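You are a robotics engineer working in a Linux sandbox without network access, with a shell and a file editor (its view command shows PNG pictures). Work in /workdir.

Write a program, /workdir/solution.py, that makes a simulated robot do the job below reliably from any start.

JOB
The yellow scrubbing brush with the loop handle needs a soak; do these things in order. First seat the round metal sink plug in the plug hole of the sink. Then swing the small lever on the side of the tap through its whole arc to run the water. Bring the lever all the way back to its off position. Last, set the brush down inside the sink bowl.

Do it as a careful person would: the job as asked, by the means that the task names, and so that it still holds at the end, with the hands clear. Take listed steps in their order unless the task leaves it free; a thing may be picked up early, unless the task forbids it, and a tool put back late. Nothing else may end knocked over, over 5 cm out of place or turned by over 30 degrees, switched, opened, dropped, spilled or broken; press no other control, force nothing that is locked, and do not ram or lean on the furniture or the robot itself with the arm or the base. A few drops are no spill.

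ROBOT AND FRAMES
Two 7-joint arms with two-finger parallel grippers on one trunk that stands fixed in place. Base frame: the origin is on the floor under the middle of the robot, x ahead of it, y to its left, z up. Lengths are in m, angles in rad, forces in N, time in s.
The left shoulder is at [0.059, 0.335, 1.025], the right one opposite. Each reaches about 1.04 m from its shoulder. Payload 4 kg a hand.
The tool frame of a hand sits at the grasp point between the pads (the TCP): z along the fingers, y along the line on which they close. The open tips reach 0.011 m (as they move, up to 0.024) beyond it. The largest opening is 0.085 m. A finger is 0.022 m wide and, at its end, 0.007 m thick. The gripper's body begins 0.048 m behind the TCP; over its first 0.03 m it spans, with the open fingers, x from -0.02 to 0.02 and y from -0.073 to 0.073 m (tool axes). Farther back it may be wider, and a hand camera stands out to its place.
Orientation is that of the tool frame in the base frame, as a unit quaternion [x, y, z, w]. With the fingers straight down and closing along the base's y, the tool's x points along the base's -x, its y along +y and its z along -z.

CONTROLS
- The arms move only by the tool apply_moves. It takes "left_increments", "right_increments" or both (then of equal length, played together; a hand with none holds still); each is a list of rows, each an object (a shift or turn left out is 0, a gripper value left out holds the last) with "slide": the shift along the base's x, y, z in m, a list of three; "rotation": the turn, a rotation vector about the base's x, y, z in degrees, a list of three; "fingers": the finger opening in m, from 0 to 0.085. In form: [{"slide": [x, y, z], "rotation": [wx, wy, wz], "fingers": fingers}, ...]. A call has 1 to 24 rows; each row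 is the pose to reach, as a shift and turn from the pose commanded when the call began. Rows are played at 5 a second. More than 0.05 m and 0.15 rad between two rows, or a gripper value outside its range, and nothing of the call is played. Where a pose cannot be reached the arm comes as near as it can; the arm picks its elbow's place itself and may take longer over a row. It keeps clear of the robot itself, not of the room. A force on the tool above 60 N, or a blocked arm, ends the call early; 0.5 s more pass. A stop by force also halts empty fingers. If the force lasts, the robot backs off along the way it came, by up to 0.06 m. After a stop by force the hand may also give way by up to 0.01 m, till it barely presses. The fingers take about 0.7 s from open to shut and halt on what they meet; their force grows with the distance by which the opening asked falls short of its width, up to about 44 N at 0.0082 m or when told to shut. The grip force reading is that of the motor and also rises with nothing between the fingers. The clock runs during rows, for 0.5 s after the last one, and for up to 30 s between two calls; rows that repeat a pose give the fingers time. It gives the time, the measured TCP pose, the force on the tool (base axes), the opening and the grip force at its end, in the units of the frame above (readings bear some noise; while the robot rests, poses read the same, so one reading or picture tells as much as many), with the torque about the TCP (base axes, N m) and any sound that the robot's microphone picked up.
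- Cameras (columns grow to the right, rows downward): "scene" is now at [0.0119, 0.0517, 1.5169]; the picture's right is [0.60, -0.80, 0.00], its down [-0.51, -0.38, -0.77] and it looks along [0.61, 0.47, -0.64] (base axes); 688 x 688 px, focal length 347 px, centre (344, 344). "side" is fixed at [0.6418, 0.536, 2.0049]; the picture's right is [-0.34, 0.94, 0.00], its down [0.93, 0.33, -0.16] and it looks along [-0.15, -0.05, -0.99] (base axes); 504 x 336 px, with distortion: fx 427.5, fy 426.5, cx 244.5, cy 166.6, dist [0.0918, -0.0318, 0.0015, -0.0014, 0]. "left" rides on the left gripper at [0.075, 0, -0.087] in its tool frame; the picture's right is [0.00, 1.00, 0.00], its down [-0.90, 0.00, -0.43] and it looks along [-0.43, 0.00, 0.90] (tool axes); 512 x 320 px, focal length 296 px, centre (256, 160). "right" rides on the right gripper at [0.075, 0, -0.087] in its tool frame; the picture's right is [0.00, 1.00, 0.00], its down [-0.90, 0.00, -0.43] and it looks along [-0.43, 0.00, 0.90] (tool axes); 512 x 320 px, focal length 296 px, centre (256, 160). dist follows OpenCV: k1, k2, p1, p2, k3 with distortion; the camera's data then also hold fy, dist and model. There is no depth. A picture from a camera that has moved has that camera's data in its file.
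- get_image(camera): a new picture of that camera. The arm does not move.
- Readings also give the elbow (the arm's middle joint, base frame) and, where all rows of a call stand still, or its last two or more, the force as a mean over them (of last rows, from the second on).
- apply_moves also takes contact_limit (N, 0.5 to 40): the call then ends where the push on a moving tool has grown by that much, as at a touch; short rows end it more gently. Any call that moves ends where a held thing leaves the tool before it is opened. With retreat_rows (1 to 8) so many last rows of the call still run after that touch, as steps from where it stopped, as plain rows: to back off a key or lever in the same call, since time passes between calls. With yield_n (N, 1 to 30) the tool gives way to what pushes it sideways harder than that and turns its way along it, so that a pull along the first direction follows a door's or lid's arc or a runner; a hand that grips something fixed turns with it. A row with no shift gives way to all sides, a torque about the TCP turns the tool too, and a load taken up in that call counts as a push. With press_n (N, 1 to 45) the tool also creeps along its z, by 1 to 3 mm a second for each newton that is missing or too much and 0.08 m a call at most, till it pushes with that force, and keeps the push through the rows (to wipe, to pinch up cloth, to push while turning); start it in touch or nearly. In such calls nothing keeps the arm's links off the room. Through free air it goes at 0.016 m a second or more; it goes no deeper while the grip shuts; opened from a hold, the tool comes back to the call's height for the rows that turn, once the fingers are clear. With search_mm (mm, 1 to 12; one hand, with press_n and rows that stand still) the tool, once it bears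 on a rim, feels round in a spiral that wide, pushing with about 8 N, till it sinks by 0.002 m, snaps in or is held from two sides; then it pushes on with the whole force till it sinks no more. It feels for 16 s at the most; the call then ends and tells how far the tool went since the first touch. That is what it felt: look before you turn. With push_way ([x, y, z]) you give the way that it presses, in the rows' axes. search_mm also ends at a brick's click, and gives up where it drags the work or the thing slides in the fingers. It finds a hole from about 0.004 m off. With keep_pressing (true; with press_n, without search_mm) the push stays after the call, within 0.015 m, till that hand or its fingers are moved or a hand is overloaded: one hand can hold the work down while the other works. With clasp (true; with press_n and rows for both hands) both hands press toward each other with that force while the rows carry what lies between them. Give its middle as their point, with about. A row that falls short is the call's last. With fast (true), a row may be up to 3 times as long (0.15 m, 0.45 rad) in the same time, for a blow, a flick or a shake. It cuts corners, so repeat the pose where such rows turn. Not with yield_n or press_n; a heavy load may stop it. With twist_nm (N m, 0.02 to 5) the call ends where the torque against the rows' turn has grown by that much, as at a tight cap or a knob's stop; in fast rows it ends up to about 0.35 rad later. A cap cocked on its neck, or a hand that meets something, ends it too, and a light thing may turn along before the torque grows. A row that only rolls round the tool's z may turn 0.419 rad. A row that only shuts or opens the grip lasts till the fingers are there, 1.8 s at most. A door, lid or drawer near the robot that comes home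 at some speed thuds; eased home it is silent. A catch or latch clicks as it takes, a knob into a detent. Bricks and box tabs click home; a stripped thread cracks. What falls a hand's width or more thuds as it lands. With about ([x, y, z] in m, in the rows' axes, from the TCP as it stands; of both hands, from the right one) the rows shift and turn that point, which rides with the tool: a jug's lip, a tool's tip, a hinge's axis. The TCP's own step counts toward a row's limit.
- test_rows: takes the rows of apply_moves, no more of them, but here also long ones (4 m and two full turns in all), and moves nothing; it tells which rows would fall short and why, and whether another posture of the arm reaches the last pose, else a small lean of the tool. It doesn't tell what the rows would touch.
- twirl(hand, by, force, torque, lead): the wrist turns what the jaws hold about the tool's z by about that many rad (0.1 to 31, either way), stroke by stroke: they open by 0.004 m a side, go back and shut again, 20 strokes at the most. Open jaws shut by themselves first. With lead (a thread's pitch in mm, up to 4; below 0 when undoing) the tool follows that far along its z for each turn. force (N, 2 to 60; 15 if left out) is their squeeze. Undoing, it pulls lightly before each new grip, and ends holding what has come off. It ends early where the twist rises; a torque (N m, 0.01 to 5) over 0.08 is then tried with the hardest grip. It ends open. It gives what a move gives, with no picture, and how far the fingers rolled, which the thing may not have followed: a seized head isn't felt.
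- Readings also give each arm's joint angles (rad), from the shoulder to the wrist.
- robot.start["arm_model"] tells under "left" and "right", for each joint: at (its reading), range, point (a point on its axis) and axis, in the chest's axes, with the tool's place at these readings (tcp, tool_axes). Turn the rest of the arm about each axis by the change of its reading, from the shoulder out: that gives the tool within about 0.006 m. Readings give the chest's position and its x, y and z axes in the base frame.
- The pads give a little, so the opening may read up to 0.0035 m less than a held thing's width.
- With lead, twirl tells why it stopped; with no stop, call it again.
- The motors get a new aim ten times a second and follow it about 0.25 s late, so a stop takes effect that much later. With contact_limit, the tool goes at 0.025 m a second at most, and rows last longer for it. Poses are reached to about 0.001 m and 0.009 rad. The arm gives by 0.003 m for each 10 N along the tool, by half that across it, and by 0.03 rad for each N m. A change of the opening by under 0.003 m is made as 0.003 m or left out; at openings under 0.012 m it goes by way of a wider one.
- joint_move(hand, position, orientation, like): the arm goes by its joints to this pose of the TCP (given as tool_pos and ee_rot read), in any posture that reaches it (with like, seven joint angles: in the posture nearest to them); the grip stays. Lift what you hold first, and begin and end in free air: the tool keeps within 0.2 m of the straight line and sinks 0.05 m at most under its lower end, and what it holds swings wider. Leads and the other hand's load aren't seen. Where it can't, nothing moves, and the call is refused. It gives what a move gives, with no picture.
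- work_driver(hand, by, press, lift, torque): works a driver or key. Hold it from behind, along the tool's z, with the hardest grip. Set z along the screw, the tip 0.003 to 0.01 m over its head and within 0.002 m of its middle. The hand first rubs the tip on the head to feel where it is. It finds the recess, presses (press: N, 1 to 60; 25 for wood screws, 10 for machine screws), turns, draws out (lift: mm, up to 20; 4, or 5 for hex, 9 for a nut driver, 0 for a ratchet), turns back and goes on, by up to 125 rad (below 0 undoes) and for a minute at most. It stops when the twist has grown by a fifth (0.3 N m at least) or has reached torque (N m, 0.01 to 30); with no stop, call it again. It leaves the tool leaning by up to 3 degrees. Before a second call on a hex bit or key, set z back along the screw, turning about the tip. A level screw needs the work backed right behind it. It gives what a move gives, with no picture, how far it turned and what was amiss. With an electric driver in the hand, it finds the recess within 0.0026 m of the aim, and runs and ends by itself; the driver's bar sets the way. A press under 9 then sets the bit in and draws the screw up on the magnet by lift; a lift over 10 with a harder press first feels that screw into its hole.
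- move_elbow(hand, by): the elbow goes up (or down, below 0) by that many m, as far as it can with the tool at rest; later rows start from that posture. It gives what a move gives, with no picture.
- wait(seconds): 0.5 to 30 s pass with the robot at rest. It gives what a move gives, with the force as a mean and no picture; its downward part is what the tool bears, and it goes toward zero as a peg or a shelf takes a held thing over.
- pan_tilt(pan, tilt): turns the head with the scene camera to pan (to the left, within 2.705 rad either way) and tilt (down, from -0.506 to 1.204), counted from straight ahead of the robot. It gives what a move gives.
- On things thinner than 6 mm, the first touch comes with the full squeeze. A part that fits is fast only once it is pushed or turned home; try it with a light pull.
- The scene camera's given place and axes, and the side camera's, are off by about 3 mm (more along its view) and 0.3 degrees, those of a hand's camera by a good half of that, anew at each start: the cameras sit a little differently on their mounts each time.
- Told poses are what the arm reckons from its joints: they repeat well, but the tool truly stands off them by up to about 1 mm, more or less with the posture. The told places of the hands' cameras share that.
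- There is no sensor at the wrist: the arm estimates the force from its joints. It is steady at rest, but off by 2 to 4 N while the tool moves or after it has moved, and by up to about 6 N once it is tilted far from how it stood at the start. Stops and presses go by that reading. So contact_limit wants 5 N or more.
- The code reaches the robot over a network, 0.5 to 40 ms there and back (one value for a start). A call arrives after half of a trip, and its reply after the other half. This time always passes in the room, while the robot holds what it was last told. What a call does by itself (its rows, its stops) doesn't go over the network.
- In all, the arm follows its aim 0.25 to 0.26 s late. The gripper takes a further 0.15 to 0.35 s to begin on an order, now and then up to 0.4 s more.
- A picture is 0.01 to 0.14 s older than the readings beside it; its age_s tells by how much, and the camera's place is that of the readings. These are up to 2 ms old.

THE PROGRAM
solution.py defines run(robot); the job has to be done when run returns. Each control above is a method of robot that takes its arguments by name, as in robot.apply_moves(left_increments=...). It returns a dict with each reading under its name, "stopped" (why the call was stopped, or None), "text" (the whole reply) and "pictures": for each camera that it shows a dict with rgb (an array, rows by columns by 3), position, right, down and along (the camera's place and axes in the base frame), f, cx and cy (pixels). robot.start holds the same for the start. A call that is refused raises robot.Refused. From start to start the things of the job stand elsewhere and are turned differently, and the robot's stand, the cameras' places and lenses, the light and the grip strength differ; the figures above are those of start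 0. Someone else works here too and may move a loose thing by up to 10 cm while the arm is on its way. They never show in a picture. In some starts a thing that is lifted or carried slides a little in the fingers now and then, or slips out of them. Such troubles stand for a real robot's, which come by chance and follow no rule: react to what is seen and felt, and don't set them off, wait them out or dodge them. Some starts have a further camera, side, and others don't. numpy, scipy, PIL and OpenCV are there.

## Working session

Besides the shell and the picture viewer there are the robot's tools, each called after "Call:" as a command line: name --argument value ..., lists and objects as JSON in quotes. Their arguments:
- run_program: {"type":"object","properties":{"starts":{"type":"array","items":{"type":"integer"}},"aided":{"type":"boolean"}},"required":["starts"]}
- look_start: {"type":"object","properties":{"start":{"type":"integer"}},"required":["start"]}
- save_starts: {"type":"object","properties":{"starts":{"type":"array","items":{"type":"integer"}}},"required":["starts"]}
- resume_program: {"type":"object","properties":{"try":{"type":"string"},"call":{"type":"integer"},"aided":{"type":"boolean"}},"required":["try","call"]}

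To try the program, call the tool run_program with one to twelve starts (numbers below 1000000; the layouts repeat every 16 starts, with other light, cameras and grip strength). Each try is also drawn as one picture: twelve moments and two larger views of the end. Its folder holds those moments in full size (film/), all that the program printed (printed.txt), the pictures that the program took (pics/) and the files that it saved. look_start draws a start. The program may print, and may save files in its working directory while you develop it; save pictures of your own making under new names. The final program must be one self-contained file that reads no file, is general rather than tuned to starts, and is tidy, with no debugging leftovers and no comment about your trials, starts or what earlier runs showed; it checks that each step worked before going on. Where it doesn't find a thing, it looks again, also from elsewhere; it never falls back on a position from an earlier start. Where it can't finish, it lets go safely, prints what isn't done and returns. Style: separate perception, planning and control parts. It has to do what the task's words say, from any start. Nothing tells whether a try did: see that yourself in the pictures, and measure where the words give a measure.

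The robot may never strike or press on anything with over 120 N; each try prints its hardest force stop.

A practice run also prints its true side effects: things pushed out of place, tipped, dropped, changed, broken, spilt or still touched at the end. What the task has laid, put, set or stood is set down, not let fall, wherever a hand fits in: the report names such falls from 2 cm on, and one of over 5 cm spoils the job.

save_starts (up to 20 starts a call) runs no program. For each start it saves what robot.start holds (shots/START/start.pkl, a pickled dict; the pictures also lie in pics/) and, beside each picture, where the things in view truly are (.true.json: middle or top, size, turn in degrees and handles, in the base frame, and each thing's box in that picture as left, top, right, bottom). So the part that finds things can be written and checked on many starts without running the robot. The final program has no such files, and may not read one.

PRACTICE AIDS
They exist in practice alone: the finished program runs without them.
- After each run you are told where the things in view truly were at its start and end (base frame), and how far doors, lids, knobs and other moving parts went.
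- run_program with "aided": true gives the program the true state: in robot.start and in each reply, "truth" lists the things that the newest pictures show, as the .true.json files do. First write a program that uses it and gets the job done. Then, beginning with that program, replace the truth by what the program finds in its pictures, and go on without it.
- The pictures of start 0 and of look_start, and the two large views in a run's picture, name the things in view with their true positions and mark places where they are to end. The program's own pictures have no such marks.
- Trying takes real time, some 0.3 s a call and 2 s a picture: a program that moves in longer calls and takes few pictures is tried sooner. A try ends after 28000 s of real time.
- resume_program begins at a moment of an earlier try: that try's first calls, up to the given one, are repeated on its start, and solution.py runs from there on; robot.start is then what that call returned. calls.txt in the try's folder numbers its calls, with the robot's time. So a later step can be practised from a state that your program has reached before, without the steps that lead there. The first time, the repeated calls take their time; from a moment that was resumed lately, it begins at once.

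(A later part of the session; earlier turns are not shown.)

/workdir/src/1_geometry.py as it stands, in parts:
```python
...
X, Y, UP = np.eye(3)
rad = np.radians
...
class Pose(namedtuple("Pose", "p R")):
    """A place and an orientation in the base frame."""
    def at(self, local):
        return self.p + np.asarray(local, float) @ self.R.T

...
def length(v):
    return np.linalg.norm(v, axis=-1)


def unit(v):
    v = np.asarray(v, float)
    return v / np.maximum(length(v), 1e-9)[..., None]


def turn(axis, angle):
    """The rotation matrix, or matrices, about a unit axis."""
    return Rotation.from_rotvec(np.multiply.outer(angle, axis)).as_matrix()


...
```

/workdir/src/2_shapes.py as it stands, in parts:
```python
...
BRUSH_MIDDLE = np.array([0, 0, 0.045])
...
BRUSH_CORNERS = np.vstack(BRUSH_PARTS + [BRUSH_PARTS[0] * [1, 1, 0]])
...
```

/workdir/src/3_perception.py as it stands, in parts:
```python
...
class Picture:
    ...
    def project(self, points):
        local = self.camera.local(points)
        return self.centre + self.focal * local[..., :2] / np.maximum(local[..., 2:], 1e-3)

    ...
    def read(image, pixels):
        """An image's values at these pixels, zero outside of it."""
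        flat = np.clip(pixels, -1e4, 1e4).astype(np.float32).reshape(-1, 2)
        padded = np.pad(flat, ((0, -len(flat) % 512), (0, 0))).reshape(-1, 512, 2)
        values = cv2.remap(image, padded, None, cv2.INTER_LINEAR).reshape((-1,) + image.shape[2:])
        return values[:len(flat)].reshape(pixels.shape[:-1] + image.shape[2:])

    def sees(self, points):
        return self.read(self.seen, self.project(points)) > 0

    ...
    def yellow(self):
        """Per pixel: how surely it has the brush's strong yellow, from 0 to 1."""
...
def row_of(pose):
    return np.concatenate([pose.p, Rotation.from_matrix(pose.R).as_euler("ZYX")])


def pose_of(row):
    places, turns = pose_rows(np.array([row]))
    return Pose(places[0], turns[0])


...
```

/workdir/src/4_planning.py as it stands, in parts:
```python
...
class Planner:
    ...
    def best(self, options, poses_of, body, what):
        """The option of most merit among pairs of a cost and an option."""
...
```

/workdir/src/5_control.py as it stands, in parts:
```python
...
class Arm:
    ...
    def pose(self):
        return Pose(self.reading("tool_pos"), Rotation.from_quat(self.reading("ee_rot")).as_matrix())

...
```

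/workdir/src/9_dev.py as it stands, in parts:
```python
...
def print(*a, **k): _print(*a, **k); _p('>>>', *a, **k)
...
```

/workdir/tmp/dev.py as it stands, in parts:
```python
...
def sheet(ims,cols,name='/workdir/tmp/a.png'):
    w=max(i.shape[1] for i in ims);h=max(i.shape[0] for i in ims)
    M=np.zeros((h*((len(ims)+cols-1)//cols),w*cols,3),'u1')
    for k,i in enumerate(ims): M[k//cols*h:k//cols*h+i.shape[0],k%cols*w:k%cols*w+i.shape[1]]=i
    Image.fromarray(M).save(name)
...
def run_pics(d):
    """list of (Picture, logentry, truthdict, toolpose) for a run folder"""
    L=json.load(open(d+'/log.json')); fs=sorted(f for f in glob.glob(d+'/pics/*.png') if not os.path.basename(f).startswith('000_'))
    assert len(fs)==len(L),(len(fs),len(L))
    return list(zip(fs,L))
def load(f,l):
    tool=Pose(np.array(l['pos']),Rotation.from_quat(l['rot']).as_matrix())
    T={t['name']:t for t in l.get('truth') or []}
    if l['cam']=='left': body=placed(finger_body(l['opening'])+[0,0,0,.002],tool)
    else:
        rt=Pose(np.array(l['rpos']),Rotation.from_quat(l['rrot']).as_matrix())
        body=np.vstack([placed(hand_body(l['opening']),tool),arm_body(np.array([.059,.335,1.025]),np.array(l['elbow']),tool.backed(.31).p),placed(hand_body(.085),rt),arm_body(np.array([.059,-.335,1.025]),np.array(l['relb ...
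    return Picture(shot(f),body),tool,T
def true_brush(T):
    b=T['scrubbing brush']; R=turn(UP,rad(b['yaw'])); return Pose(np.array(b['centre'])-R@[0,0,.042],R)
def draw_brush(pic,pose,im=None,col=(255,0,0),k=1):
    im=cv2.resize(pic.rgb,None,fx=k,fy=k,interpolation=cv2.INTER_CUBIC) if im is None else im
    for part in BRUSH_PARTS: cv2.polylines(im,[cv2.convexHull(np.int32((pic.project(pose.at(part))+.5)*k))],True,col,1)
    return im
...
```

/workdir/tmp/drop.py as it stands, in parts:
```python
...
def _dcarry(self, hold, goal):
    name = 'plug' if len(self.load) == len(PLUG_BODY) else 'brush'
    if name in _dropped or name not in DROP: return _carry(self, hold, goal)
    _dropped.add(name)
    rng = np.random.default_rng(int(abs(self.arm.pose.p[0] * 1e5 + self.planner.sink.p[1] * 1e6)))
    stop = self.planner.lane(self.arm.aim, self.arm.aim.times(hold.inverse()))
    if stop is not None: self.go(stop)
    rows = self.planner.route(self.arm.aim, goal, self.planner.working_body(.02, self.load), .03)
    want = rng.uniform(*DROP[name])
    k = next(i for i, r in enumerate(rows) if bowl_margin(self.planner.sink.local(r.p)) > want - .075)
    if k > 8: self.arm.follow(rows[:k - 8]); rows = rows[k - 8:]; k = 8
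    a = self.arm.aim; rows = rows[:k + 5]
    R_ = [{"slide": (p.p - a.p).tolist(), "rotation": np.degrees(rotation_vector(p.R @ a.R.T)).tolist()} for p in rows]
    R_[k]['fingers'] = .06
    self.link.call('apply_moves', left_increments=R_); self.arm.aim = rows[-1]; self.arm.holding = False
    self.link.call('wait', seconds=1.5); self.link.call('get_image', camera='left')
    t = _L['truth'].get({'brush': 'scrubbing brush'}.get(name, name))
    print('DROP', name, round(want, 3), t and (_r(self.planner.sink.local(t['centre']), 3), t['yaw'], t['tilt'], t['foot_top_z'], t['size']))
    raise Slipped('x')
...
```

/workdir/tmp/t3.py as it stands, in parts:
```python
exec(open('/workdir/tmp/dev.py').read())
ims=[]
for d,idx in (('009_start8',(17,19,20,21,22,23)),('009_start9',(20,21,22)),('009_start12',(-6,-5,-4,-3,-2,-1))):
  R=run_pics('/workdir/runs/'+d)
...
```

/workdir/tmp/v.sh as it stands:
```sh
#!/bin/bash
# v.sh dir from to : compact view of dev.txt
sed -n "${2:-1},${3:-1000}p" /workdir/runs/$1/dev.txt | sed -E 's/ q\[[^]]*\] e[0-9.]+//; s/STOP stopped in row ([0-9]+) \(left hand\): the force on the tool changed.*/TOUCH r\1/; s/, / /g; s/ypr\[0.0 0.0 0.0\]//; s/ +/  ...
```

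```bash
cd /workdir && tmp/v.sh 010_start13 | sed -n 1,140p
```

```text
 [1] t3.9 swing_aside<survey [0.3069 0.4483 1.2256] F[-0.3 2.7 0.7] op0.0853 
 [2] t6.4 swing_aside<survey [0.0897 0.6634 1.2255] F[1.0 1.1 -1.6] op0.0853 
 [3] pic 1 scene survey<_run_code
 = find_sink [0.3933 0.7786 0.7334] ypr[-44.9 0.0 0.0] m=0.72 ERR [-4.7 12.6 -6.6] yaw -45.0 tilt None (1.6s)
 = find_spout 20.5 m=0.57 (0.0s)
 [4] t10.6 go<measure_sink<survey [0.2313 0.701 1.1534] F[-0.8 2.9 -1.2] op0.0853 
 [5] pic 2 left measure_sink<survey
 [6] t12.9 go<measure_sink<survey [0.3725 0.5879 1.0929] F[-0.9 0.8 -1.4] op0.0853 
 [7] pic 3 left measure_sink<survey
 = refine_sink [0.3965 0.7636 0.7446] ypr[-45.1 0.0 0.0] m=0.89 ERR [-1.5 -2.4 4.6] yaw -45.0 tilt None (0.1s)
 = find_drain [0.3856 0.7676 0.7446] ypr[-45.1 0.0 0.0] m=0.74 ERR [-12.4 1.6 4.6] yaw -45.0 tilt None (0.1s)
 find_plugs others [0.44 0.44 0.44 0.4] = find_plugs [0.4906 0.2943 0.9146] m=0.59 ERR [-10.4 4.3 5.1] yaw 11.0 tilt 0 (1.0s)
 find_brushes others [0.89 0.82 0.82 0.52] = find_brushes [0.6536 0.1167 0.9146] ypr[-82.0 0.0 0.0] m=0.89 ERR [-12.4 6.7 4.6] yaw -80.0 tilt 0 (0.4s)
 [8] t17.0 go<approach<pick_up [0.4658 0.3158 1.0583] F[-1.4 2.1 -2.1] op0.0853 
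 [9] pic 4 left approach<pick_up<seat_plug
 find_brushes others [0.9 0.84 0.84 0.79] = find_brushes [0.6628 0.1148 0.9146] ypr[-82.6 0.0 0.0] m=0.90 ERR [-3.2 4.8 4.6] yaw -80.0 tilt 0 (0.4s)
 = find_drain [0.3965 0.7636 0.7446] ypr[-45.1 0.0 0.0] m=0.00 ERR [-1.5 -2.4 4.6] yaw -45.0 tilt None (0.0s)
 find_plugs others [0.34 0.25 0.09 0.09] = find_plugs [0.4988 0.2893 0.9146] m=0.71 ERR [-2.2 -0.7 5.1] yaw 11.0 tilt 0 (0.4s)
 [10] t20.1 approach<pick_up [0.4856 0.3014 1.0047] F[-1.3 2.9 0.8] op0.0451 
 [11] pic 5 left approach<pick_up<seat_plug
 find_brushes others [0.56 0.54 0.49 0.49] = find_brushes [0.6557 0.1001 0.9546] ypr[142.2 0.0 108.0] m=0.56 ERR [14.2 21.6 -10.4] yaw -80.0 tilt 0 (0.7s)
 = find_drain [0.3965 0.7636 0.7446] ypr[-45.1 0.0 0.0] m=0.00 ERR [-1.5 -2.4 4.6] yaw -45.0 tilt None (0.0s)
 find_plugs others [0.43 0.34 0.34 0.34] = find_plugs [0.4989 0.2895 0.9146] m=0.69 ERR [-2.1 -0.5 5.1] yaw 11.0 tilt 0 (0.3s)
 [12] t21.8 approach<pick_up [0.4856 0.3014 1.0046] F[-1.2 3.0 0.8] op0.0451 
 [13] t24.5 feel<approach<pick_up [0.4956 0.2923 0.9516] F[-1.4 1.4 -0.5] op0.0451 
 [14] pic 6 left still_there<approach<pick_up
 [15] t25.9 grip<pick_up<seat_plug [0.4958 0.2924 0.9516] F[-1.2 0.9 -0.3] op0.0208 
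 [16] t27.2 pick_up [0.496 0.2921 1.0024] F[-1.4 0.9 -1.3] op0.0208 
 [17] t32.0 go<carry<put_plug [0.4025 0.7664 0.8907] F[-1.0 2.3 -1.2] op0.0208 
 [18] pic 7 left put_plug<seat_plug
 = find_drain [0.3969 0.7642 0.7446] ypr[-45.1 0.0 0.0] m=0.98 ERR [-1.1 -1.8 4.6] yaw -45.0 tilt None (0.1s)
 = track_plug [0.4064 0.7664 0.8526] ypr[60.1 -0.2 0.0] m=0.80 ERR [-0.6 -1.6 3.1] yaw 71.0 tilt 0 (0.1s)
 [19] t33.3 lower_plug<put_plug [0.3927 0.7644 0.8324] F[-1.1 2.6 -1.4] op0.0208 
 [20] pic 8 left put_plug<seat_plug
 = track_plug [0.3968 0.7646 0.7945] ypr[60.1 -0.2 0.0] m=0.74 ERR [-1.3 -1.4 4.0] yaw 71.0 tilt 0 (0.1s)
 [21] t34.3 lower_plug<put_plug [0.3928 0.7644 0.7961] F[-1.9 3.1 -0.3] op0.0208 
 [22] t35.0 nudge<put_plug<seat_plug [0.3931 0.7633 0.7957] F[-1.8 3.3 -0.8] op0.0208 
 [23] t38.1 feel<put_plug<seat_plug [0.3932 0.7641 0.7828] F[0.3 2.6 1.6] op0.0208 TOUCH r13
 [24] t40.2 nudge<press_down<press_plug_home<put_plug [0.3937 0.7648 0.7805] F[-3.6 -1.6 18.7] op0.0208 
 [25] t42.3 nudge<press_down<press_plug_home<put_plug [0.3951 0.7654 0.7736] F[-2.5 -3.3 29.5] op0.0208 
 [26] t43.8 nudge<press_down<press_plug_home<put_plug [0.3951 0.7654 0.7735] F[-5.4 -7.2 42.8] op0.0208 
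 [27] t45.5 nudge<press_down<press_plug_home<put_plug [0.3951 0.7651 0.7735] F[4.2 5.0 -0.9] op0.0208 
 [28] t46.4 nudge<resists_pull<press_plug_home<put_plug [0.394 0.7639 0.7743] F[2.9 4.1 -5.2] op0.0208 
 [29] t47.3 nudge<resists_pull<press_plug_home<put_plug [0.394 0.7639 0.7743] F[2.6 3.6 0.0] op0.0208 
 [30] t48.6 release<put_plug<seat_plug [0.3934 0.7635 0.774] F[-0.1 1.6 0.7] op0.0451 
 [31] t49.8 put_plug [0.3788 0.7582 0.8322] F[-1.4 2.5 -1.7] op0.0451 
 [32] pic 9 left put_plug<seat_plug
>>> Plug pressed in 1.1 mm off centre; it holds under a light pull.
 [33] t53.9 go<measure_tap<run_water [0.3651 0.635 1.1129] F[-0.9 3.1 -1.5] op0.0853 
 [34] t57.8 go<measure_tap<run_water [0.5334 0.6481 1.1125] F[0.1 3.2 1.5] op0.0853 
 [35] pic 10 left measure_tap<run_water
 [36] t59.2 go<measure_tap<run_water [0.5954 0.7912 1.0807] F[-0.9 1.4 -0.5] op0.0853 
 [37] pic 11 left measure_tap<run_water
 = find_tap [0.5435 0.9044 0.9666] ypr[-45.1 0.0 0.0] m=0.55 (0.1s)
 = find_lever 0.2 m=0.65 true -0.0 (0.0s)
 [38] t60.6 throw_lever<bring_lever [0.5944 0.8056 1.0721] F[0.8 0.2 1.5] op0.0451 
 [39] t63.5 feel<throw_lever<bring_lever<run_water [0.5872 0.8599 1.0474] F[-1.1 2.0 0.9] op0.0451 
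 [40] t65.0 release<throw_lever<bring_lever<run_water [0.5873 0.8597 1.0476] F[-0.8 2.1 1.1] op0.026 
 [41] t70.4 throw_lever<bring_lever<run_water [0.5617 0.8292 1.0403] F[4.7 4.2 4.7] op0.0275 
 [42] t74.6 throw_lever<bring_lever<run_water [0.5505 0.8135 1.0259] F[0.4 3.1 1.6] op0.0265 TOUCH r19
 [43] t75.5 throw_lever<bring_lever<run_water [0.5519 0.8174 1.0291] F[-0.9 3.8 1.7] op0.026 
 [44] t76.8 release<throw_lever<bring_lever<run_water [0.5523 0.8167 1.0293] F[-0.7 3.9 1.4] op0.0451 
 [45] t78.1 throw_lever<bring_lever [0.5599 0.7539 1.0578] F[0.0 3.4 0.2] op0.0451 
 [46] t78.8 throw_lever<bring_lever [0.5586 0.7589 1.0567] F[0.6 2.4 1.9] op0.0451 
 [47] t79.5 bring_lever<run_water [0.587 0.7773 1.0783] F[-0.7 2.3 -0.5] op0.0451 
 [48] pic 12 left bring_lever<run_water
 = find_lever 38.0 m=0.51 true 40.0 (0.0s)
>>> The lever stands at 38 degrees.
 [49] t80.5 throw_lever<bring_lever [0.5592 0.7694 1.0552] F[-2.6 3.8 0.0] op0.0451 
 [50] t83.4 feel<throw_lever<bring_lever<run_water [0.5526 0.8248 1.0305] F[-1.2 2.4 0.0] op0.0451 
 [51] t84.5 release<throw_lever<bring_lever<run_water [0.5528 0.824 1.0306] F[-2.0 2.3 0.3] op0.0265 
 [52] t89.9 throw_lever<bring_lever<run_water [0.5761 0.8512 1.0473] F[-9.2 -2.7 1.4] op0.0275 
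 [53] t93.9 throw_lever<bring_lever<run_water [0.5914 0.8708 1.0496] F[-4.1 1.0 0.4] op0.0269 TOUCH r18
 [54] t95.0 throw_lever<bring_lever<run_water [0.589 0.8665 1.0504] F[-1.1 1.0 0.3] op0.026 
 [55] t96.1 release<throw_lever<bring_lever<run_water [0.589 0.8665 1.0503] F[-1.0 1.1 0.3] op0.0451 
 [56] t97.4 throw_lever<bring_lever [0.5965 0.8037 1.0781] F[-0.9 3.3 -0.9] op0.0451 
 [57] t98.1 throw_lever<bring_lever [0.599 0.799 1.0766] F[-0.7 2.7 0.4] op0.0451 
 [58] t99.0 bring_lever<run_water [0.5865 0.7766 1.0794] F[0.4 2.3 -0.7] op0.0451 
 [59] pic 13 left bring_lever<run_water
 = find_lever 0.2 m=0.72 true -0.0 (0.0s)
>>> The lever stands at 0 degrees.
 [60] t102.4 go<approach<pick_up [0.6171 0.4835 1.0898] F[-0.3 2.8 0.6] op0.0853 
 [61] t105.7 go<approach<pick_up [0.6472 0.1902 1.0996] F[-1.1 1.0 -0.5] op0.0853 
 [62] pic 14 left approach<pick_up<place_brush
 find_brushes others [0.93 0.8 0.8 0.64] = find_brushes [0.6659 0.1135 0.9146] ypr[-80.0 0.0 0.0] m=0.93 ERR [-0.1 3.5 4.6] yaw -80.0 tilt 0 (0.5s)
 [63] t109.5 go<approach<pick_up [0.6434 0.1695 1.1133] F[0.5 1.7 -1.0] op0.0853 
 [64] t112.6 go<approach<pick_up [0.6401 0.1492 1.128] F[-0.4 1.0 0.5] op0.0853 
 [65] pic 15 left approach<pick_up<place_brush
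 find_brushes others [0.76 0.76 0.59 0.54] = find_brushes [0.6643 0.1112 0.9146] ypr[-80.0 0.0 0.0] m=0.87 ERR [-1.7 1.2 4.6] yaw -80.0 tilt 0 (0.4s)
 [66] t114.0 approach<pick_up [0.6533 0.1258 1.0466] F[-1.8 2.0 -0.7] op0.0605 
 [67] pic 16 left approach<pick_up<place_brush
 find_brushes others [0.87 0.77 0.77 0.58] = find_brushes [0.664 0.1092 0.9146] ypr[-80.0 0.0 0.0] m=0.87 ERR [-2.0 -0.8 4.6] yaw -80.0 tilt 0 (0.6s)
 [68] t115.3 approach<pick_up [0.6529 0.124 1.0463] F[-1.3 1.9 -1.2] op0.0601 
 [69] t118.0 feel<approach<pick_up [0.6631 0.11 0.9935] F[-1.1 0.8 -0.1] op0.0601 
 [70] pic 17 left still_there<approach<pick_up
 [71] t119.4 grip<pick_up<place_brush [0.6628 0.11 0.9945] F[-1.5 0.3 0.3] op0.0265 
 [72] t120.7 pick_up [0.6631 0.1106 1.0445] F[-0.2 1.1 -2.5] op0.0265 
 [73] t122.8 go<carry<put_brush [0.5406 0.2707 1.0448] F[-1.1 0.1 0.2] op0.0265 
 [74] t128.1 go<carry<put_brush [0.3021 0.723 0.8642] F[0.6 1.2 -1.8] op0.026 
 [75] t131.6 feel<set_down<put_brush [0.3014 0.7233 0.8263] F[0.3 0.5 -1.4] op0.026 TOUCH r15
 [76] t132.7 nudge<press_down<set_down<put_brush [0.302 0.7237 0.8259] F[-0.5 -1.2 7.8] op0.026 
 [77] t133.6 nudge<press_down<set_down<put_brush [0.3019 0.7237 0.826] F[0.3 0.3 -1.2] op0.026 
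 [78] t134.8 release<set_down<put_brush [0.3018 0.7237 0.826] F[0.5 0.2 -2.0] op0.0565 
 [79] t135.9 set_down<put_brush [0.2893 0.7373 0.8834] F[-0.4 2.6 -0.3] op0.0565 
 [80] pic 18 left put_brush<place_brush
 find_brushes others [0.93 0.84 0.84 0.63] = find_brushes [0.3044 0.7245 0.7446] ypr[-74.8 0.0 0.0] m=0.93 ERR [-2.6 0.5 4.6] yaw -76.0 tilt 0 (0.6s)
>>> The job is done.
 [81] t141.0 go<step_aside<let_go [0.1055 0.6611 1.2244] F[0.0 1.8 -1.8] op0.0853 
```

View /workdir/runs/010_start13/film.png

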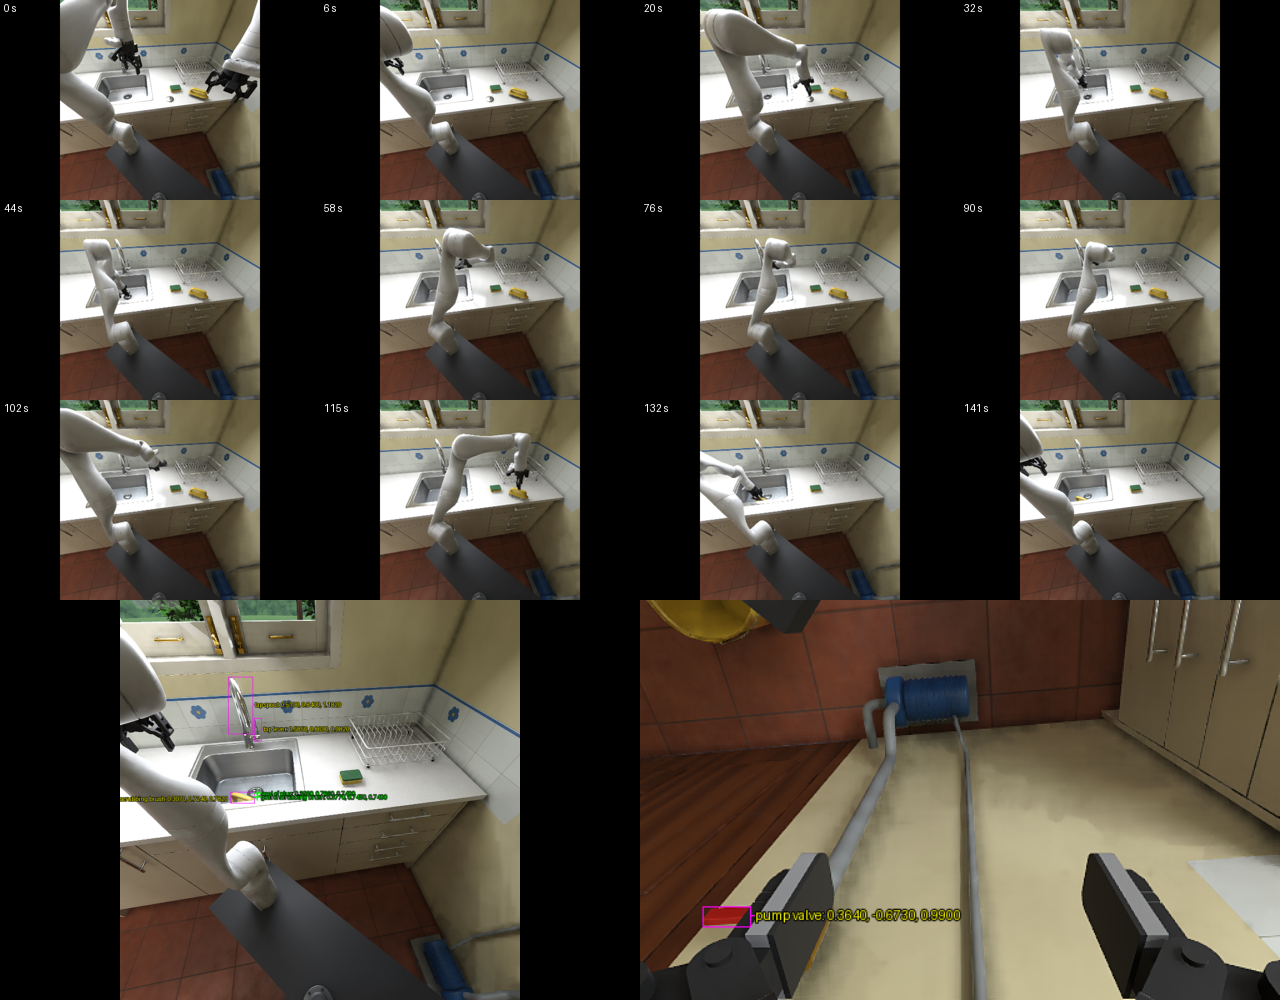

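```bash
cd /workdir && cat > tmp/t10.py <<'E'
exec(open('/workdir/tmp/dev.py').read())
ims=[]
for d,idx in (('009_start8',range(17,25)),('009_start9',range(19,23)),('009_start12',range(-6,0))):
    R=run_pics('/workdir/runs/'+d)
    for i in idx:
        if i>=len(R): continue
        f,l=R[i]
        if l['cam']!='left': continue
        pic,tool,T=load(f,l)
        b=T.get('scrubbing brush')
        print(d,i,l['who'],b and {k:b[k] for k in b if k in('centre','yaw','tilt','size','foot_top_z')})
        im=pic.rgb.copy(); cv2.putText(im,f'{d[-2:]}:{i}',(4,310),0,.6,(255,0,0),2); ims.append(im)
sheet(ims[:12],3)
E
python3 tmp/t10.py; python3 -c "
import json
L=json.load(open('/workdir/runs/009_start8/log.json'))
for l in L[18:20]:
    for t in l['truth']:
        if 'brush' in t['name']: print(t)
"
```

```text
009_start8 17 put_brush<place_brush {'centre': [0.377, 0.392, 0.938], 'size': [0.163, 0.063, 0.084], 'yaw': 68.0, 'tilt': 107, 'foot_top_z': [0.888, 0.988]}
009_start8 18 try_view<search<pick_up {'centre': [0.377, 0.392, 0.938], 'size': [0.163, 0.063, 0.084], 'yaw': 68.0, 'tilt': 107, 'foot_top_z': [0.888, 0.988]}
009_start8 20 try_view<search<pick_up {'centre': [0.377, 0.392, 0.938], 'size': [0.163, 0.063, 0.084], 'yaw': 68.0, 'tilt': 107, 'foot_top_z': [0.888, 0.988]}
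009_start8 21 try_view<search<pick_up {'centre': [0.377, 0.392, 0.938], 'size': [0.163, 0.063, 0.084], 'yaw': 68.0, 'tilt': 107, 'foot_top_z': [0.888, 0.988]}
009_start8 22 approach<pick_up<place_brush {'centre': [0.377, 0.392, 0.938], 'size': [0.163, 0.063, 0.084], 'yaw': 68.0, 'tilt': 107, 'foot_top_z': [0.888, 0.988]}
009_start8 23 try_view<search<pick_up {'centre': [0.377, 0.392, 0.938], 'size': [0.163, 0.063, 0.084], 'yaw': 68.0, 'tilt': 107, 'foot_top_z': [0.888, 0.988]}
009_start8 24 approach<pick_up<place_brush {'centre': [0.377, 0.392, 0.938], 'size': [0.163, 0.063, 0.084], 'yaw': 68.0, 'tilt': 107, 'foot_top_z': [0.888, 0.988]}
009_start9 19 still_there<approach<pick_up {'centre': [0.639, 0.144, 0.952], 'size': [0.163, 0.063, 0.084], 'yaw': 135.0, 'tilt': 0, 'foot_top_z': [0.91, 0.994]}
009_start9 20 try_view<search<pick_up {'centre': [0.598, 0.268, 0.948], 'size': [0.163, 0.063, 0.084], 'yaw': 133.0, 'tilt': 78, 'foot_top_z': [0.906, 0.99]}
009_start9 21 approach<pick_up<place_brush {'centre': [0.598, 0.268, 0.948], 'size': [0.163, 0.063, 0.084], 'yaw': 133.0, 'tilt': 78, 'foot_top_z': [0.906, 0.99]}
009_start9 22 approach<pick_up<place_brush {'centre': [0.598, 0.268, 0.948], 'size': [0.163, 0.063, 0.084], 'yaw': 133.0, 'tilt': 78, 'foot_top_z': [0.906, 0.99]}
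009_start12 -6 approach<pick_up<place_brush {'centre': [0.387, 0.777, 0.773], 'size': [0.163, 0.063, 0.084], 'yaw': 97.0, 'tilt': 107, 'foot_top_z': [0.725, 0.82]}
009_start12 -5 approach<pick_up<place_brush {'centre': [0.387, 0.777, 0.773], 'size': [0.163, 0.063, 0.084], 'yaw': 97.0, 'tilt': 107, 'foot_top_z': [0.725, 0.82]}
009_start12 -4 approach<pick_up<place_brush {'centre': [0.387, 0.777, 0.773], 'size': [0.163, 0.063, 0.084], 'yaw': 97.0, 'tilt': 107, 'foot_top_z': [0.725, 0.82]}
009_start12 -3 approach<pick_up<place_brush {'centre': [0.387, 0.777, 0.773], 'size': [0.163, 0.063, 0.084], 'yaw': 97.0, 'tilt': 107, 'foot_top_z': [0.725, 0.82]}
009_start12 -2 still_there<approach<pick_up {'centre': [0.387, 0.777, 0.773], 'size': [0.163, 0.063, 0.084], 'yaw': 97.0, 'tilt': 107, 'foot_top_z': [0.725, 0.82]}
009_start12 -1 put_brush<place_brush {'centre': [0.294, 0.82, 0.766], 'size': [0.163, 0.063, 0.084], 'yaw': 73.0, 'tilt': 106, 'foot_top_z': [0.719, 0.813]}
{'name': 'scrubbing brush', 'centre': [0.377, 0.392, 0.938], 'size': [0.163, 0.063, 0.084], 'yaw': 68.0, 'tilt': 107, 'foot_top_z': [0.888, 0.988], 'handles': [[0.345, 0.396, 0.928]]}
{'name': 'scrubbing brush', 'centre': [0.377, 0.392, 0.938], 'size': [0.163, 0.063, 0.084], 'yaw': 68.0, 'tilt': 107, 'foot_top_z': [0.888, 0.988], 'handles': [[0.345, 0.396, 0.928]]}
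```

View /workdir/tmp/a.png

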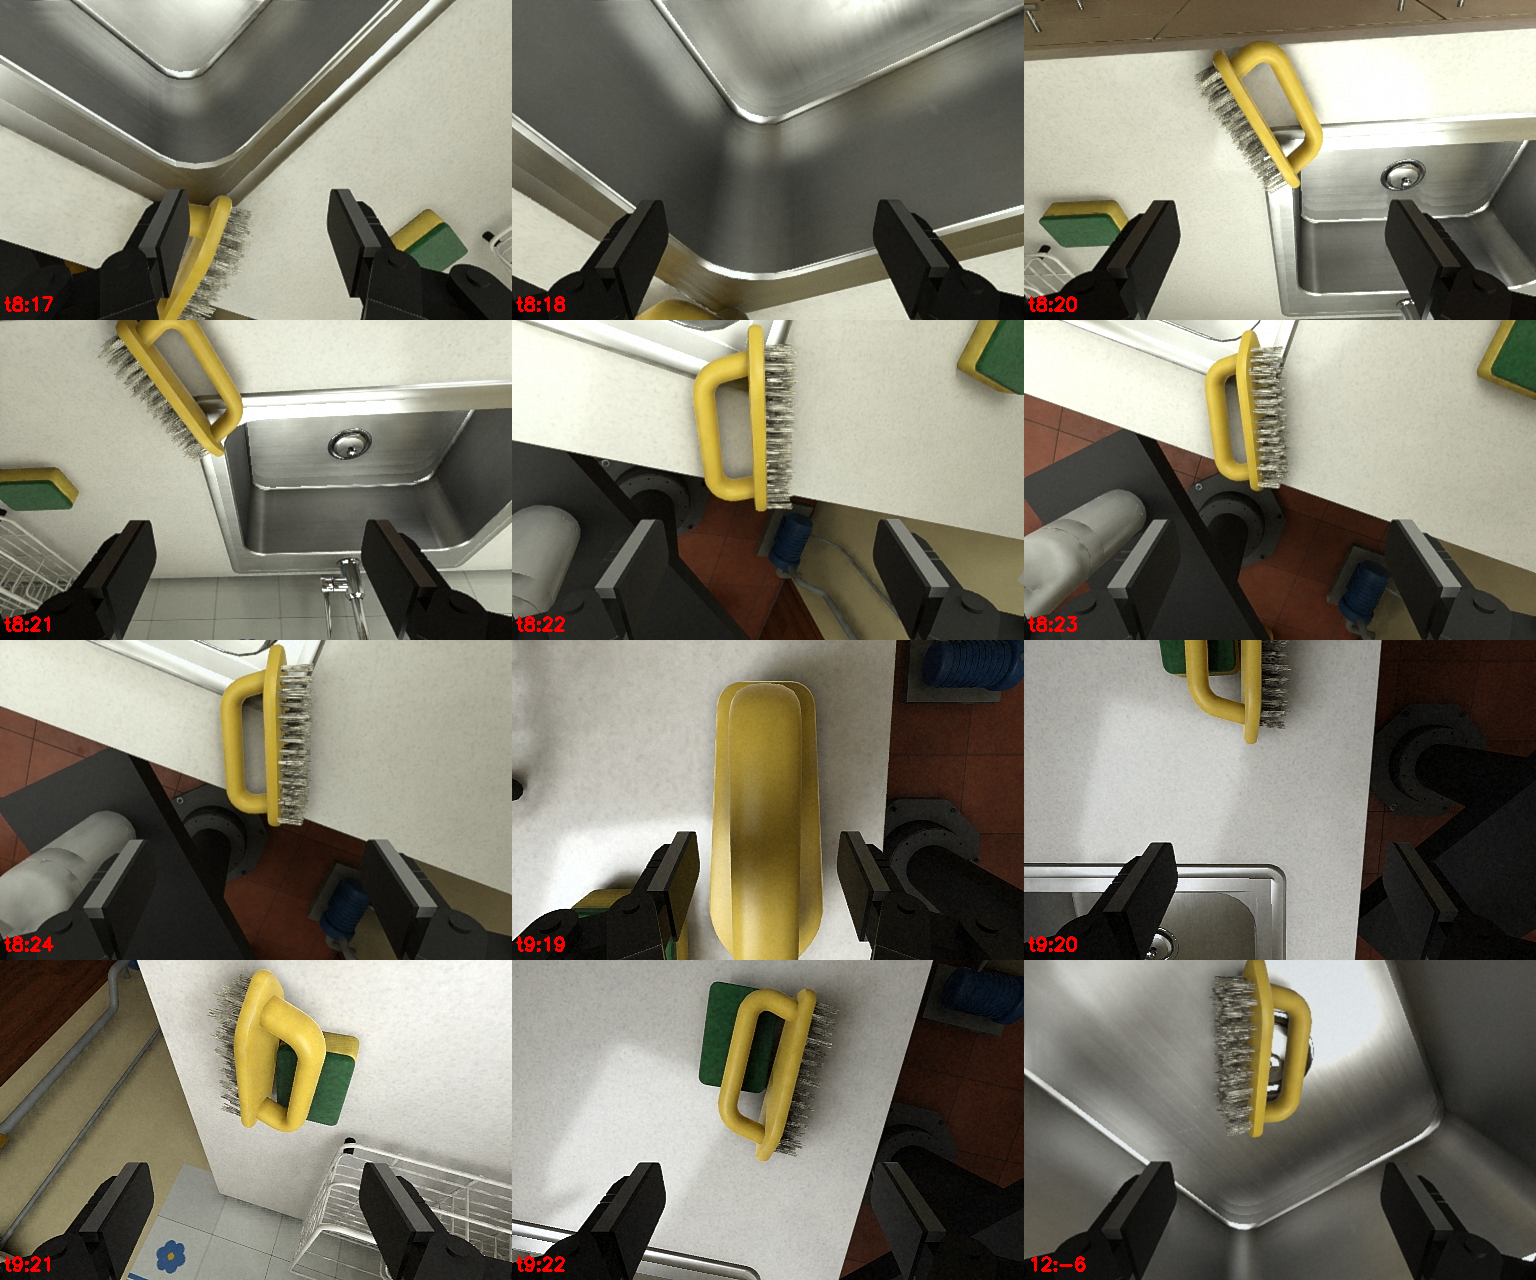

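```bash
cd /workdir && cat >> tmp/dev.py <<'E'
def true_brush(T):
    b=T['scrubbing brush']; c=np.array(b['centre']); best=None
    if b['tilt']<3 or not b.get('handles'):
        R=turn(UP,rad(b['yaw'])); return Pose(c-R@[0,0,.042],R)
    for s in (1,-1):
        R=turn(UP,rad(b['yaw']))@turn(X,s*rad(b['tilt']))
        e=length(c+R@[-.009,0,.033]-b['handles'][0])
        if best is None or e<best[0]: best=(e,Pose(c-R@[0,0,.042],R))
    return best[1]
E
cat > tmp/t11.py <<'E'
exec(open('/workdir/tmp/dev.py').read())
import pickle
V=[]
for d in sorted(glob.glob('/workdir/runs/0*_start*')):
    if not os.path.exists(d+'/log.json'): continue
    try: R=run_pics(d)
    except AssertionError: continue
    for i,(f,l) in enumerate(R):
        if l['cam']!='left': continue
        T={t['name']:t for t in l.get('truth') or []}
        if 'scrubbing brush' not in T: continue
        pic,tool,T=load(f,l); P=true_brush(T)
        vis=pic.sees(P.at(BRUSH_CORNERS)).mean(); dist=length(P.at(BRUSH_MIDDLE)-pic.camera.p)
        b=T['scrubbing brush']
        held=l['opening']<.035 and length(tool.p-P.at(BRUSH_MIDDLE))<.08
        if vis>.45 and not held: V.append((f,l,vis,dist,b['tilt']))
print(len(V), sum(v[4]>10 for v in V))
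pickle.dump(V,open('/workdir/tmp/brushviews.pkl','wb'))
for v in V:
    if v[4]>10: print(v[0][-40:],round(v[2],2),round(v[3],2),v[4])
print(np.histogram([v[3] for v in V],[0,.15,.2,.25,.3,.4,.6,1]))
E
python3 tmp/t11.py
```

```text
133 43
rkdir/runs/009_start12/pics/085_left.png 0.72 0.48 107
rkdir/runs/009_start12/pics/089_left.png 1.0 0.27 107
rkdir/runs/009_start12/pics/092_left.png 0.95 0.28 107
rkdir/runs/009_start12/pics/094_left.png 1.0 0.27 107
rkdir/runs/009_start12/pics/097_left.png 0.95 0.32 107
rkdir/runs/009_start12/pics/101_left.png 1.0 0.28 107
rkdir/runs/009_start12/pics/105_left.png 1.0 0.27 107
rkdir/runs/009_start12/pics/107_left.png 0.95 0.28 107
rkdir/runs/009_start12/pics/110_left.png 1.0 0.26 107
rkdir/runs/009_start12/pics/112_left.png 0.95 0.28 107
rkdir/runs/009_start12/pics/114_left.png 0.92 0.2 107
rkdir/runs/009_start12/pics/117_left.png 1.0 0.27 107
rkdir/runs/009_start12/pics/119_left.png 0.89 0.19 107
rkdir/runs/009_start12/pics/122_left.png 0.49 0.14 107
rkdir/runs/009_start12/pics/133_left.png 0.82 0.2 106
orkdir/runs/009_start8/pics/085_left.png 1.0 0.3 107
orkdir/runs/009_start8/pics/088_left.png 0.94 0.32 107
orkdir/runs/009_start8/pics/092_left.png 1.0 0.27 107
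orkdir/runs/009_start8/pics/094_left.png 1.0 0.33 107
orkdir/runs/009_start8/pics/096_left.png 1.0 0.29 107
orkdir/runs/009_start8/pics/098_left.png 0.97 0.21 107
orkdir/runs/009_start8/pics/101_left.png 0.97 0.27 107
orkdir/runs/009_start8/pics/103_left.png 1.0 0.33 107
orkdir/runs/009_start8/pics/105_left.png 1.0 0.27 107
orkdir/runs/009_start8/pics/108_left.png 1.0 0.31 107
orkdir/runs/009_start8/pics/115_left.png 0.97 0.32 107
orkdir/runs/009_start8/pics/119_left.png 1.0 0.27 107
orkdir/runs/009_start8/pics/121_left.png 1.0 0.33 107
orkdir/runs/009_start8/pics/123_left.png 1.0 0.29 107
orkdir/runs/009_start8/pics/126_left.png 0.96 0.27 107
orkdir/runs/009_start8/pics/128_left.png 1.0 0.33 107
orkdir/runs/009_start8/pics/130_left.png 1.0 0.29 107
orkdir/runs/009_start8/pics/132_left.png 0.98 0.27 107
orkdir/runs/009_start8/pics/134_left.png 1.0 0.33 107
orkdir/runs/009_start8/pics/137_left.png 1.0 0.29 107
orkdir/runs/009_start9/pics/082_left.png 0.53 0.29 78
orkdir/runs/009_start9/pics/086_left.png 1.0 0.26 78
orkdir/runs/009_start9/pics/090_left.png 1.0 0.28 78
orkdir/runs/009_start9/pics/092_left.png 1.0 0.28 78
orkdir/runs/009_start9/pics/096_left.png 0.98 0.26 78
orkdir/runs/009_start9/pics/099_left.png 0.96 0.27 78
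orkdir/runs/009_start9/pics/101_left.png 1.0 0.28 78
orkdir/runs/009_start9/pics/108_left.png 1.0 0.32 78
(array([19, 33,  8, 56, 15,  2,  0]), array([0.  , 0.15, 0.2 , 0.25, 0.3 , 0.4 , 0.6 , 1.  ]))
```

```bash
cd /workdir && cat > tmp/t12.py <<'E'
exec(open('/workdir/tmp/dev.py').read())
import pickle
V=pickle.load(open('/workdir/tmp/brushviews.pkl','rb'))
rng=np.random.default_rng(0)
ly=[v for v in V if v[4]>10]; st=[v for v in V if v[4]<=10]
sel=[ly[i] for i in (1,2,4,10,12,14,15,17,18,20,36,37,39)]+[st[i] for i in rng.permutation(len(st))[:17]]
views=[]
for f,l,*_ in sel:
    pic,tool,T=load(f,l); views.append([pic,true_brush(T),true_brush(T)])
names='xb wb xb2 wb2 xw ww xs ws xn wn xt z0 z1 hbx hbx2 hbz hx3 hx4 hfx2 hfz hfx zt ry rn rx'.split()
p0=np.array([-.078,.016,-.072,.023,.036,.030,.052,.027,.078,.007,.081,.026,.035,-.058,-.057,.063,-.046,.026,.041,.063,.048,.0745,.0135,.009,.009])
SEC=unit([c for c in itertools.product((-1, 0, 1), repeat=3) if any(c)])
def parts(p):
    d=dict(zip(names,p))
    plan=[(d['xb'],d['wb']),(d['xb2'],d['wb2']),(d['xw'],d['ww']),(d['xs'],d['ws']),(d['xn'],d['wn']),(d['xt'],0)]
    plate=np.array([[x,s*y,z] for x,y in plan for s in(1,-1) for z in(d['z0'],d['z1'])])
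    H=np.array([[d['hbx'],0,d['z1']+.002],[d['hbx2'],0,d['hbz']],[d['hx3'],0,d['zt']],[d['hx4'],0,d['zt']],[d['hfx2'],0,d['hfz']],[d['hfx'],0,d['z1']+.002]])
    sec=SEC*[d['rx'],d['ry'],d['rn']]
    return [plate]+[np.vstack([a+sec,b+sec]) for a,b in zip(H,H[1:])]
K=2
for v in views:
    v.append(cv2.resize(v[0].yellow(),None,fx=K,fy=K)); v.append(cv2.resize(v[0].seen,None,fx=K,fy=K))
def iou(v,pose,PP):
    pic,_,_,Yl,S=v
    hulls=[(pic.project(pose.at(q))+.5)*K-.5 for q in PP]; c=np.vstack(hulls)
    l,t=np.maximum(c.min(0)-16,0).astype(int); r,b=np.minimum(c.max(0)+16,S.shape[::-1]).astype(int)
    ins=np.zeros((b-t,r-l),'u1')
    for h in hulls: cv2.fillConvexPoly(ins,cv2.convexHull(np.int32((h-[l,t])*16)),1,8,4)
    s=S[t:b,l:r]; y=Yl[t:b,l:r]*s; ins&=s
    inter=(y*ins).sum(); return inter/(ins.sum()+y.sum()-inter)
def refit(PP):
    for v in views:
        r0=row_of(v[2])
        def sc(rows): return [iou(v,pose_of(r),PP)-((r-r0)**2/np.array([.02,.02,.012,.25,.15,.2])**2).sum() for r in rows]
        r=row_of(v[1]); st=np.array([.001,.001,.001,.01,.01,.01])
        for k in range(3):
            for it in range(6):
                rows=np.vstack([r,r+np.diag(st),r-np.diag(st)]); w=np.argmax(sc(rows))
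                if w==0: break
                r=rows[w]
            st/=2
        v[1]=pose_of(r)
def tot(p):
    PP=parts(p); return np.mean([iou(v,v[1],PP) for v in views])
p=p0.copy()
for rnd,stp in enumerate((.002,.001,.001,.0005,.0005)):
    refit(parts(p)); cur=tot(p)
    for sweep in range(2):
        for i in range(len(p)):
            for s in (1,-1):
                while True:
                    q=p.copy(); q[i]+=s*stp; t=tot(q)
                    if t>cur+1e-5: p,cur=q,t
                    else: break
    print(rnd,round(cur,4),dict(zip(names,np.round(p*1000,1).tolist())),flush=True)
BRUSH_PARTS=parts(p)
ims=[]
for v in views[:8]+views[10:12]+views[13:19]:
    im=draw_brush(v[0],v[1],k=2); q=(v[0].project(v[1].at(BRUSH_MIDDLE))*2).astype(int); x=np.clip(q[0]-200,0,1024-400); y=np.clip(q[1]-200,0,640-400); ims.append(im[y:y+400,x:x+400])
sheet(ims,4)
print([round(iou(v,v[1],BRUSH_PARTS),2) for v in views])
E
time python3 tmp/t12.py
```

```text
0 0.8981 {'xb': -80.0, 'wb': 14.0, 'xb2': -72.0, 'wb2': 23.0, 'xw': 36.0, 'ww': 30.0, 'xs': 54.0, 'ws': 27.0, 'xn': 78.0, 'wn': 7.0, 'xt': 81.0, 'z0': 24.0, 'z1': 35.0, 'hbx': -64.0, 'hbx2': -61.0, 'hbz': 67.0, 'hx3': -52.0, 'hx4': 38.0, 'hfx2': 49.0, 'hfz': 61.0, 'hfx': 54.0, 'zt': 74.5, 'ry': 13.5, 'rn': 9.0, 'rx': 11.0}
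1 0.9042 {'xb': -80.0, 'wb': 14.0, 'xb2': -72.0, 'wb2': 23.0, 'xw': 38.0, 'ww': 31.0, 'xs': 53.0, 'ws': 27.0, 'xn': 79.0, 'wn': 7.0, 'xt': 81.0, 'z0': 24.0, 'z1': 35.0, 'hbx': -65.0, 'hbx2': -61.0, 'hbz': 67.0, 'hx3': -52.0, 'hx4': 38.0, 'hfx2': 49.0, 'hfz': 61.0, 'hfx': 55.0, 'zt': 74.5, 'ry': 13.5, 'rn': 9.0, 'rx': 11.0}
2 0.9052 {'xb': -80.0, 'wb': 14.0, 'xb2': -72.0, 'wb2': 23.0, 'xw': 38.0, 'ww': 31.0, 'xs': 53.0, 'ws': 27.0, 'xn': 79.0, 'wn': 7.0, 'xt': 81.0, 'z0': 24.0, 'z1': 35.0, 'hbx': -65.0, 'hbx2': -61.0, 'hbz': 67.0, 'hx3': -52.0, 'hx4': 38.0, 'hfx2': 49.0, 'hfz': 61.0, 'hfx': 55.0, 'zt': 74.5, 'ry': 13.5, 'rn': 9.0, 'rx': 11.0}
3 0.9061 {'xb': -80.0, 'wb': 14.5, 'xb2': -72.0, 'wb2': 23.0, 'xw': 38.5, 'ww': 31.0, 'xs': 53.0, 'ws': 27.0, 'xn': 79.0, 'wn': 7.0, 'xt': 81.0, 'z0': 24.0, 'z1': 35.0, 'hbx': -64.5, 'hbx2': -62.0, 'hbz': 66.5, 'hx3': -51.5, 'hx4': 37.5, 'hfx2': 49.0, 'hfz': 61.5, 'hfx': 55.0, 'zt': 74.5, 'ry': 14.0, 'rn': 9.0, 'rx': 10.5}
4 0.9066 {'xb': -80.0, 'wb': 14.5, 'xb2': -72.0, 'wb2': 23.0, 'xw': 38.5, 'ww': 31.0, 'xs': 53.0, 'ws': 27.0, 'xn': 79.0, 'wn': 7.0, 'xt': 81.0, 'z0': 24.0, 'z1': 35.0, 'hbx': -64.5, 'hbx2': -62.0, 'hbz': 66.5, 'hx3': -51.5, 'hx4': 37.5, 'hfx2': 49.0, 'hfz': 61.5, 'hfx': 55.0, 'zt': 74.5, 'ry': 14.0, 'rn': 9.0, 'rx': 10.5}
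[np.float64(0.82), np.float64(0.74), np.float64(0.72), np.float64(0.78), np.float64(0.8), np.float64(0.9), np.float64(0.86), np.float64(0.89), np.float64(0.73), np.float64(0.84), np.float64(0.94), np.float64(0.93), np.float64(0.94), np.float64(0.95), np.float64(0.95), np.float64(0.96), np.float64(0.97), np.float64(0.97), np.float64(0.96), np.float64(0.97), np.float64(0.97), np.float64(0.96), np.float64(0.97), np.float64(0.98), np.float64(0.95), np.float64(0.95), np.float64(0.93), np.float64(0.97), np.float64(0.97), np.float64(0.92)]
real	0m14.371s
user	0m14.099s
sys	0m0.324s
```

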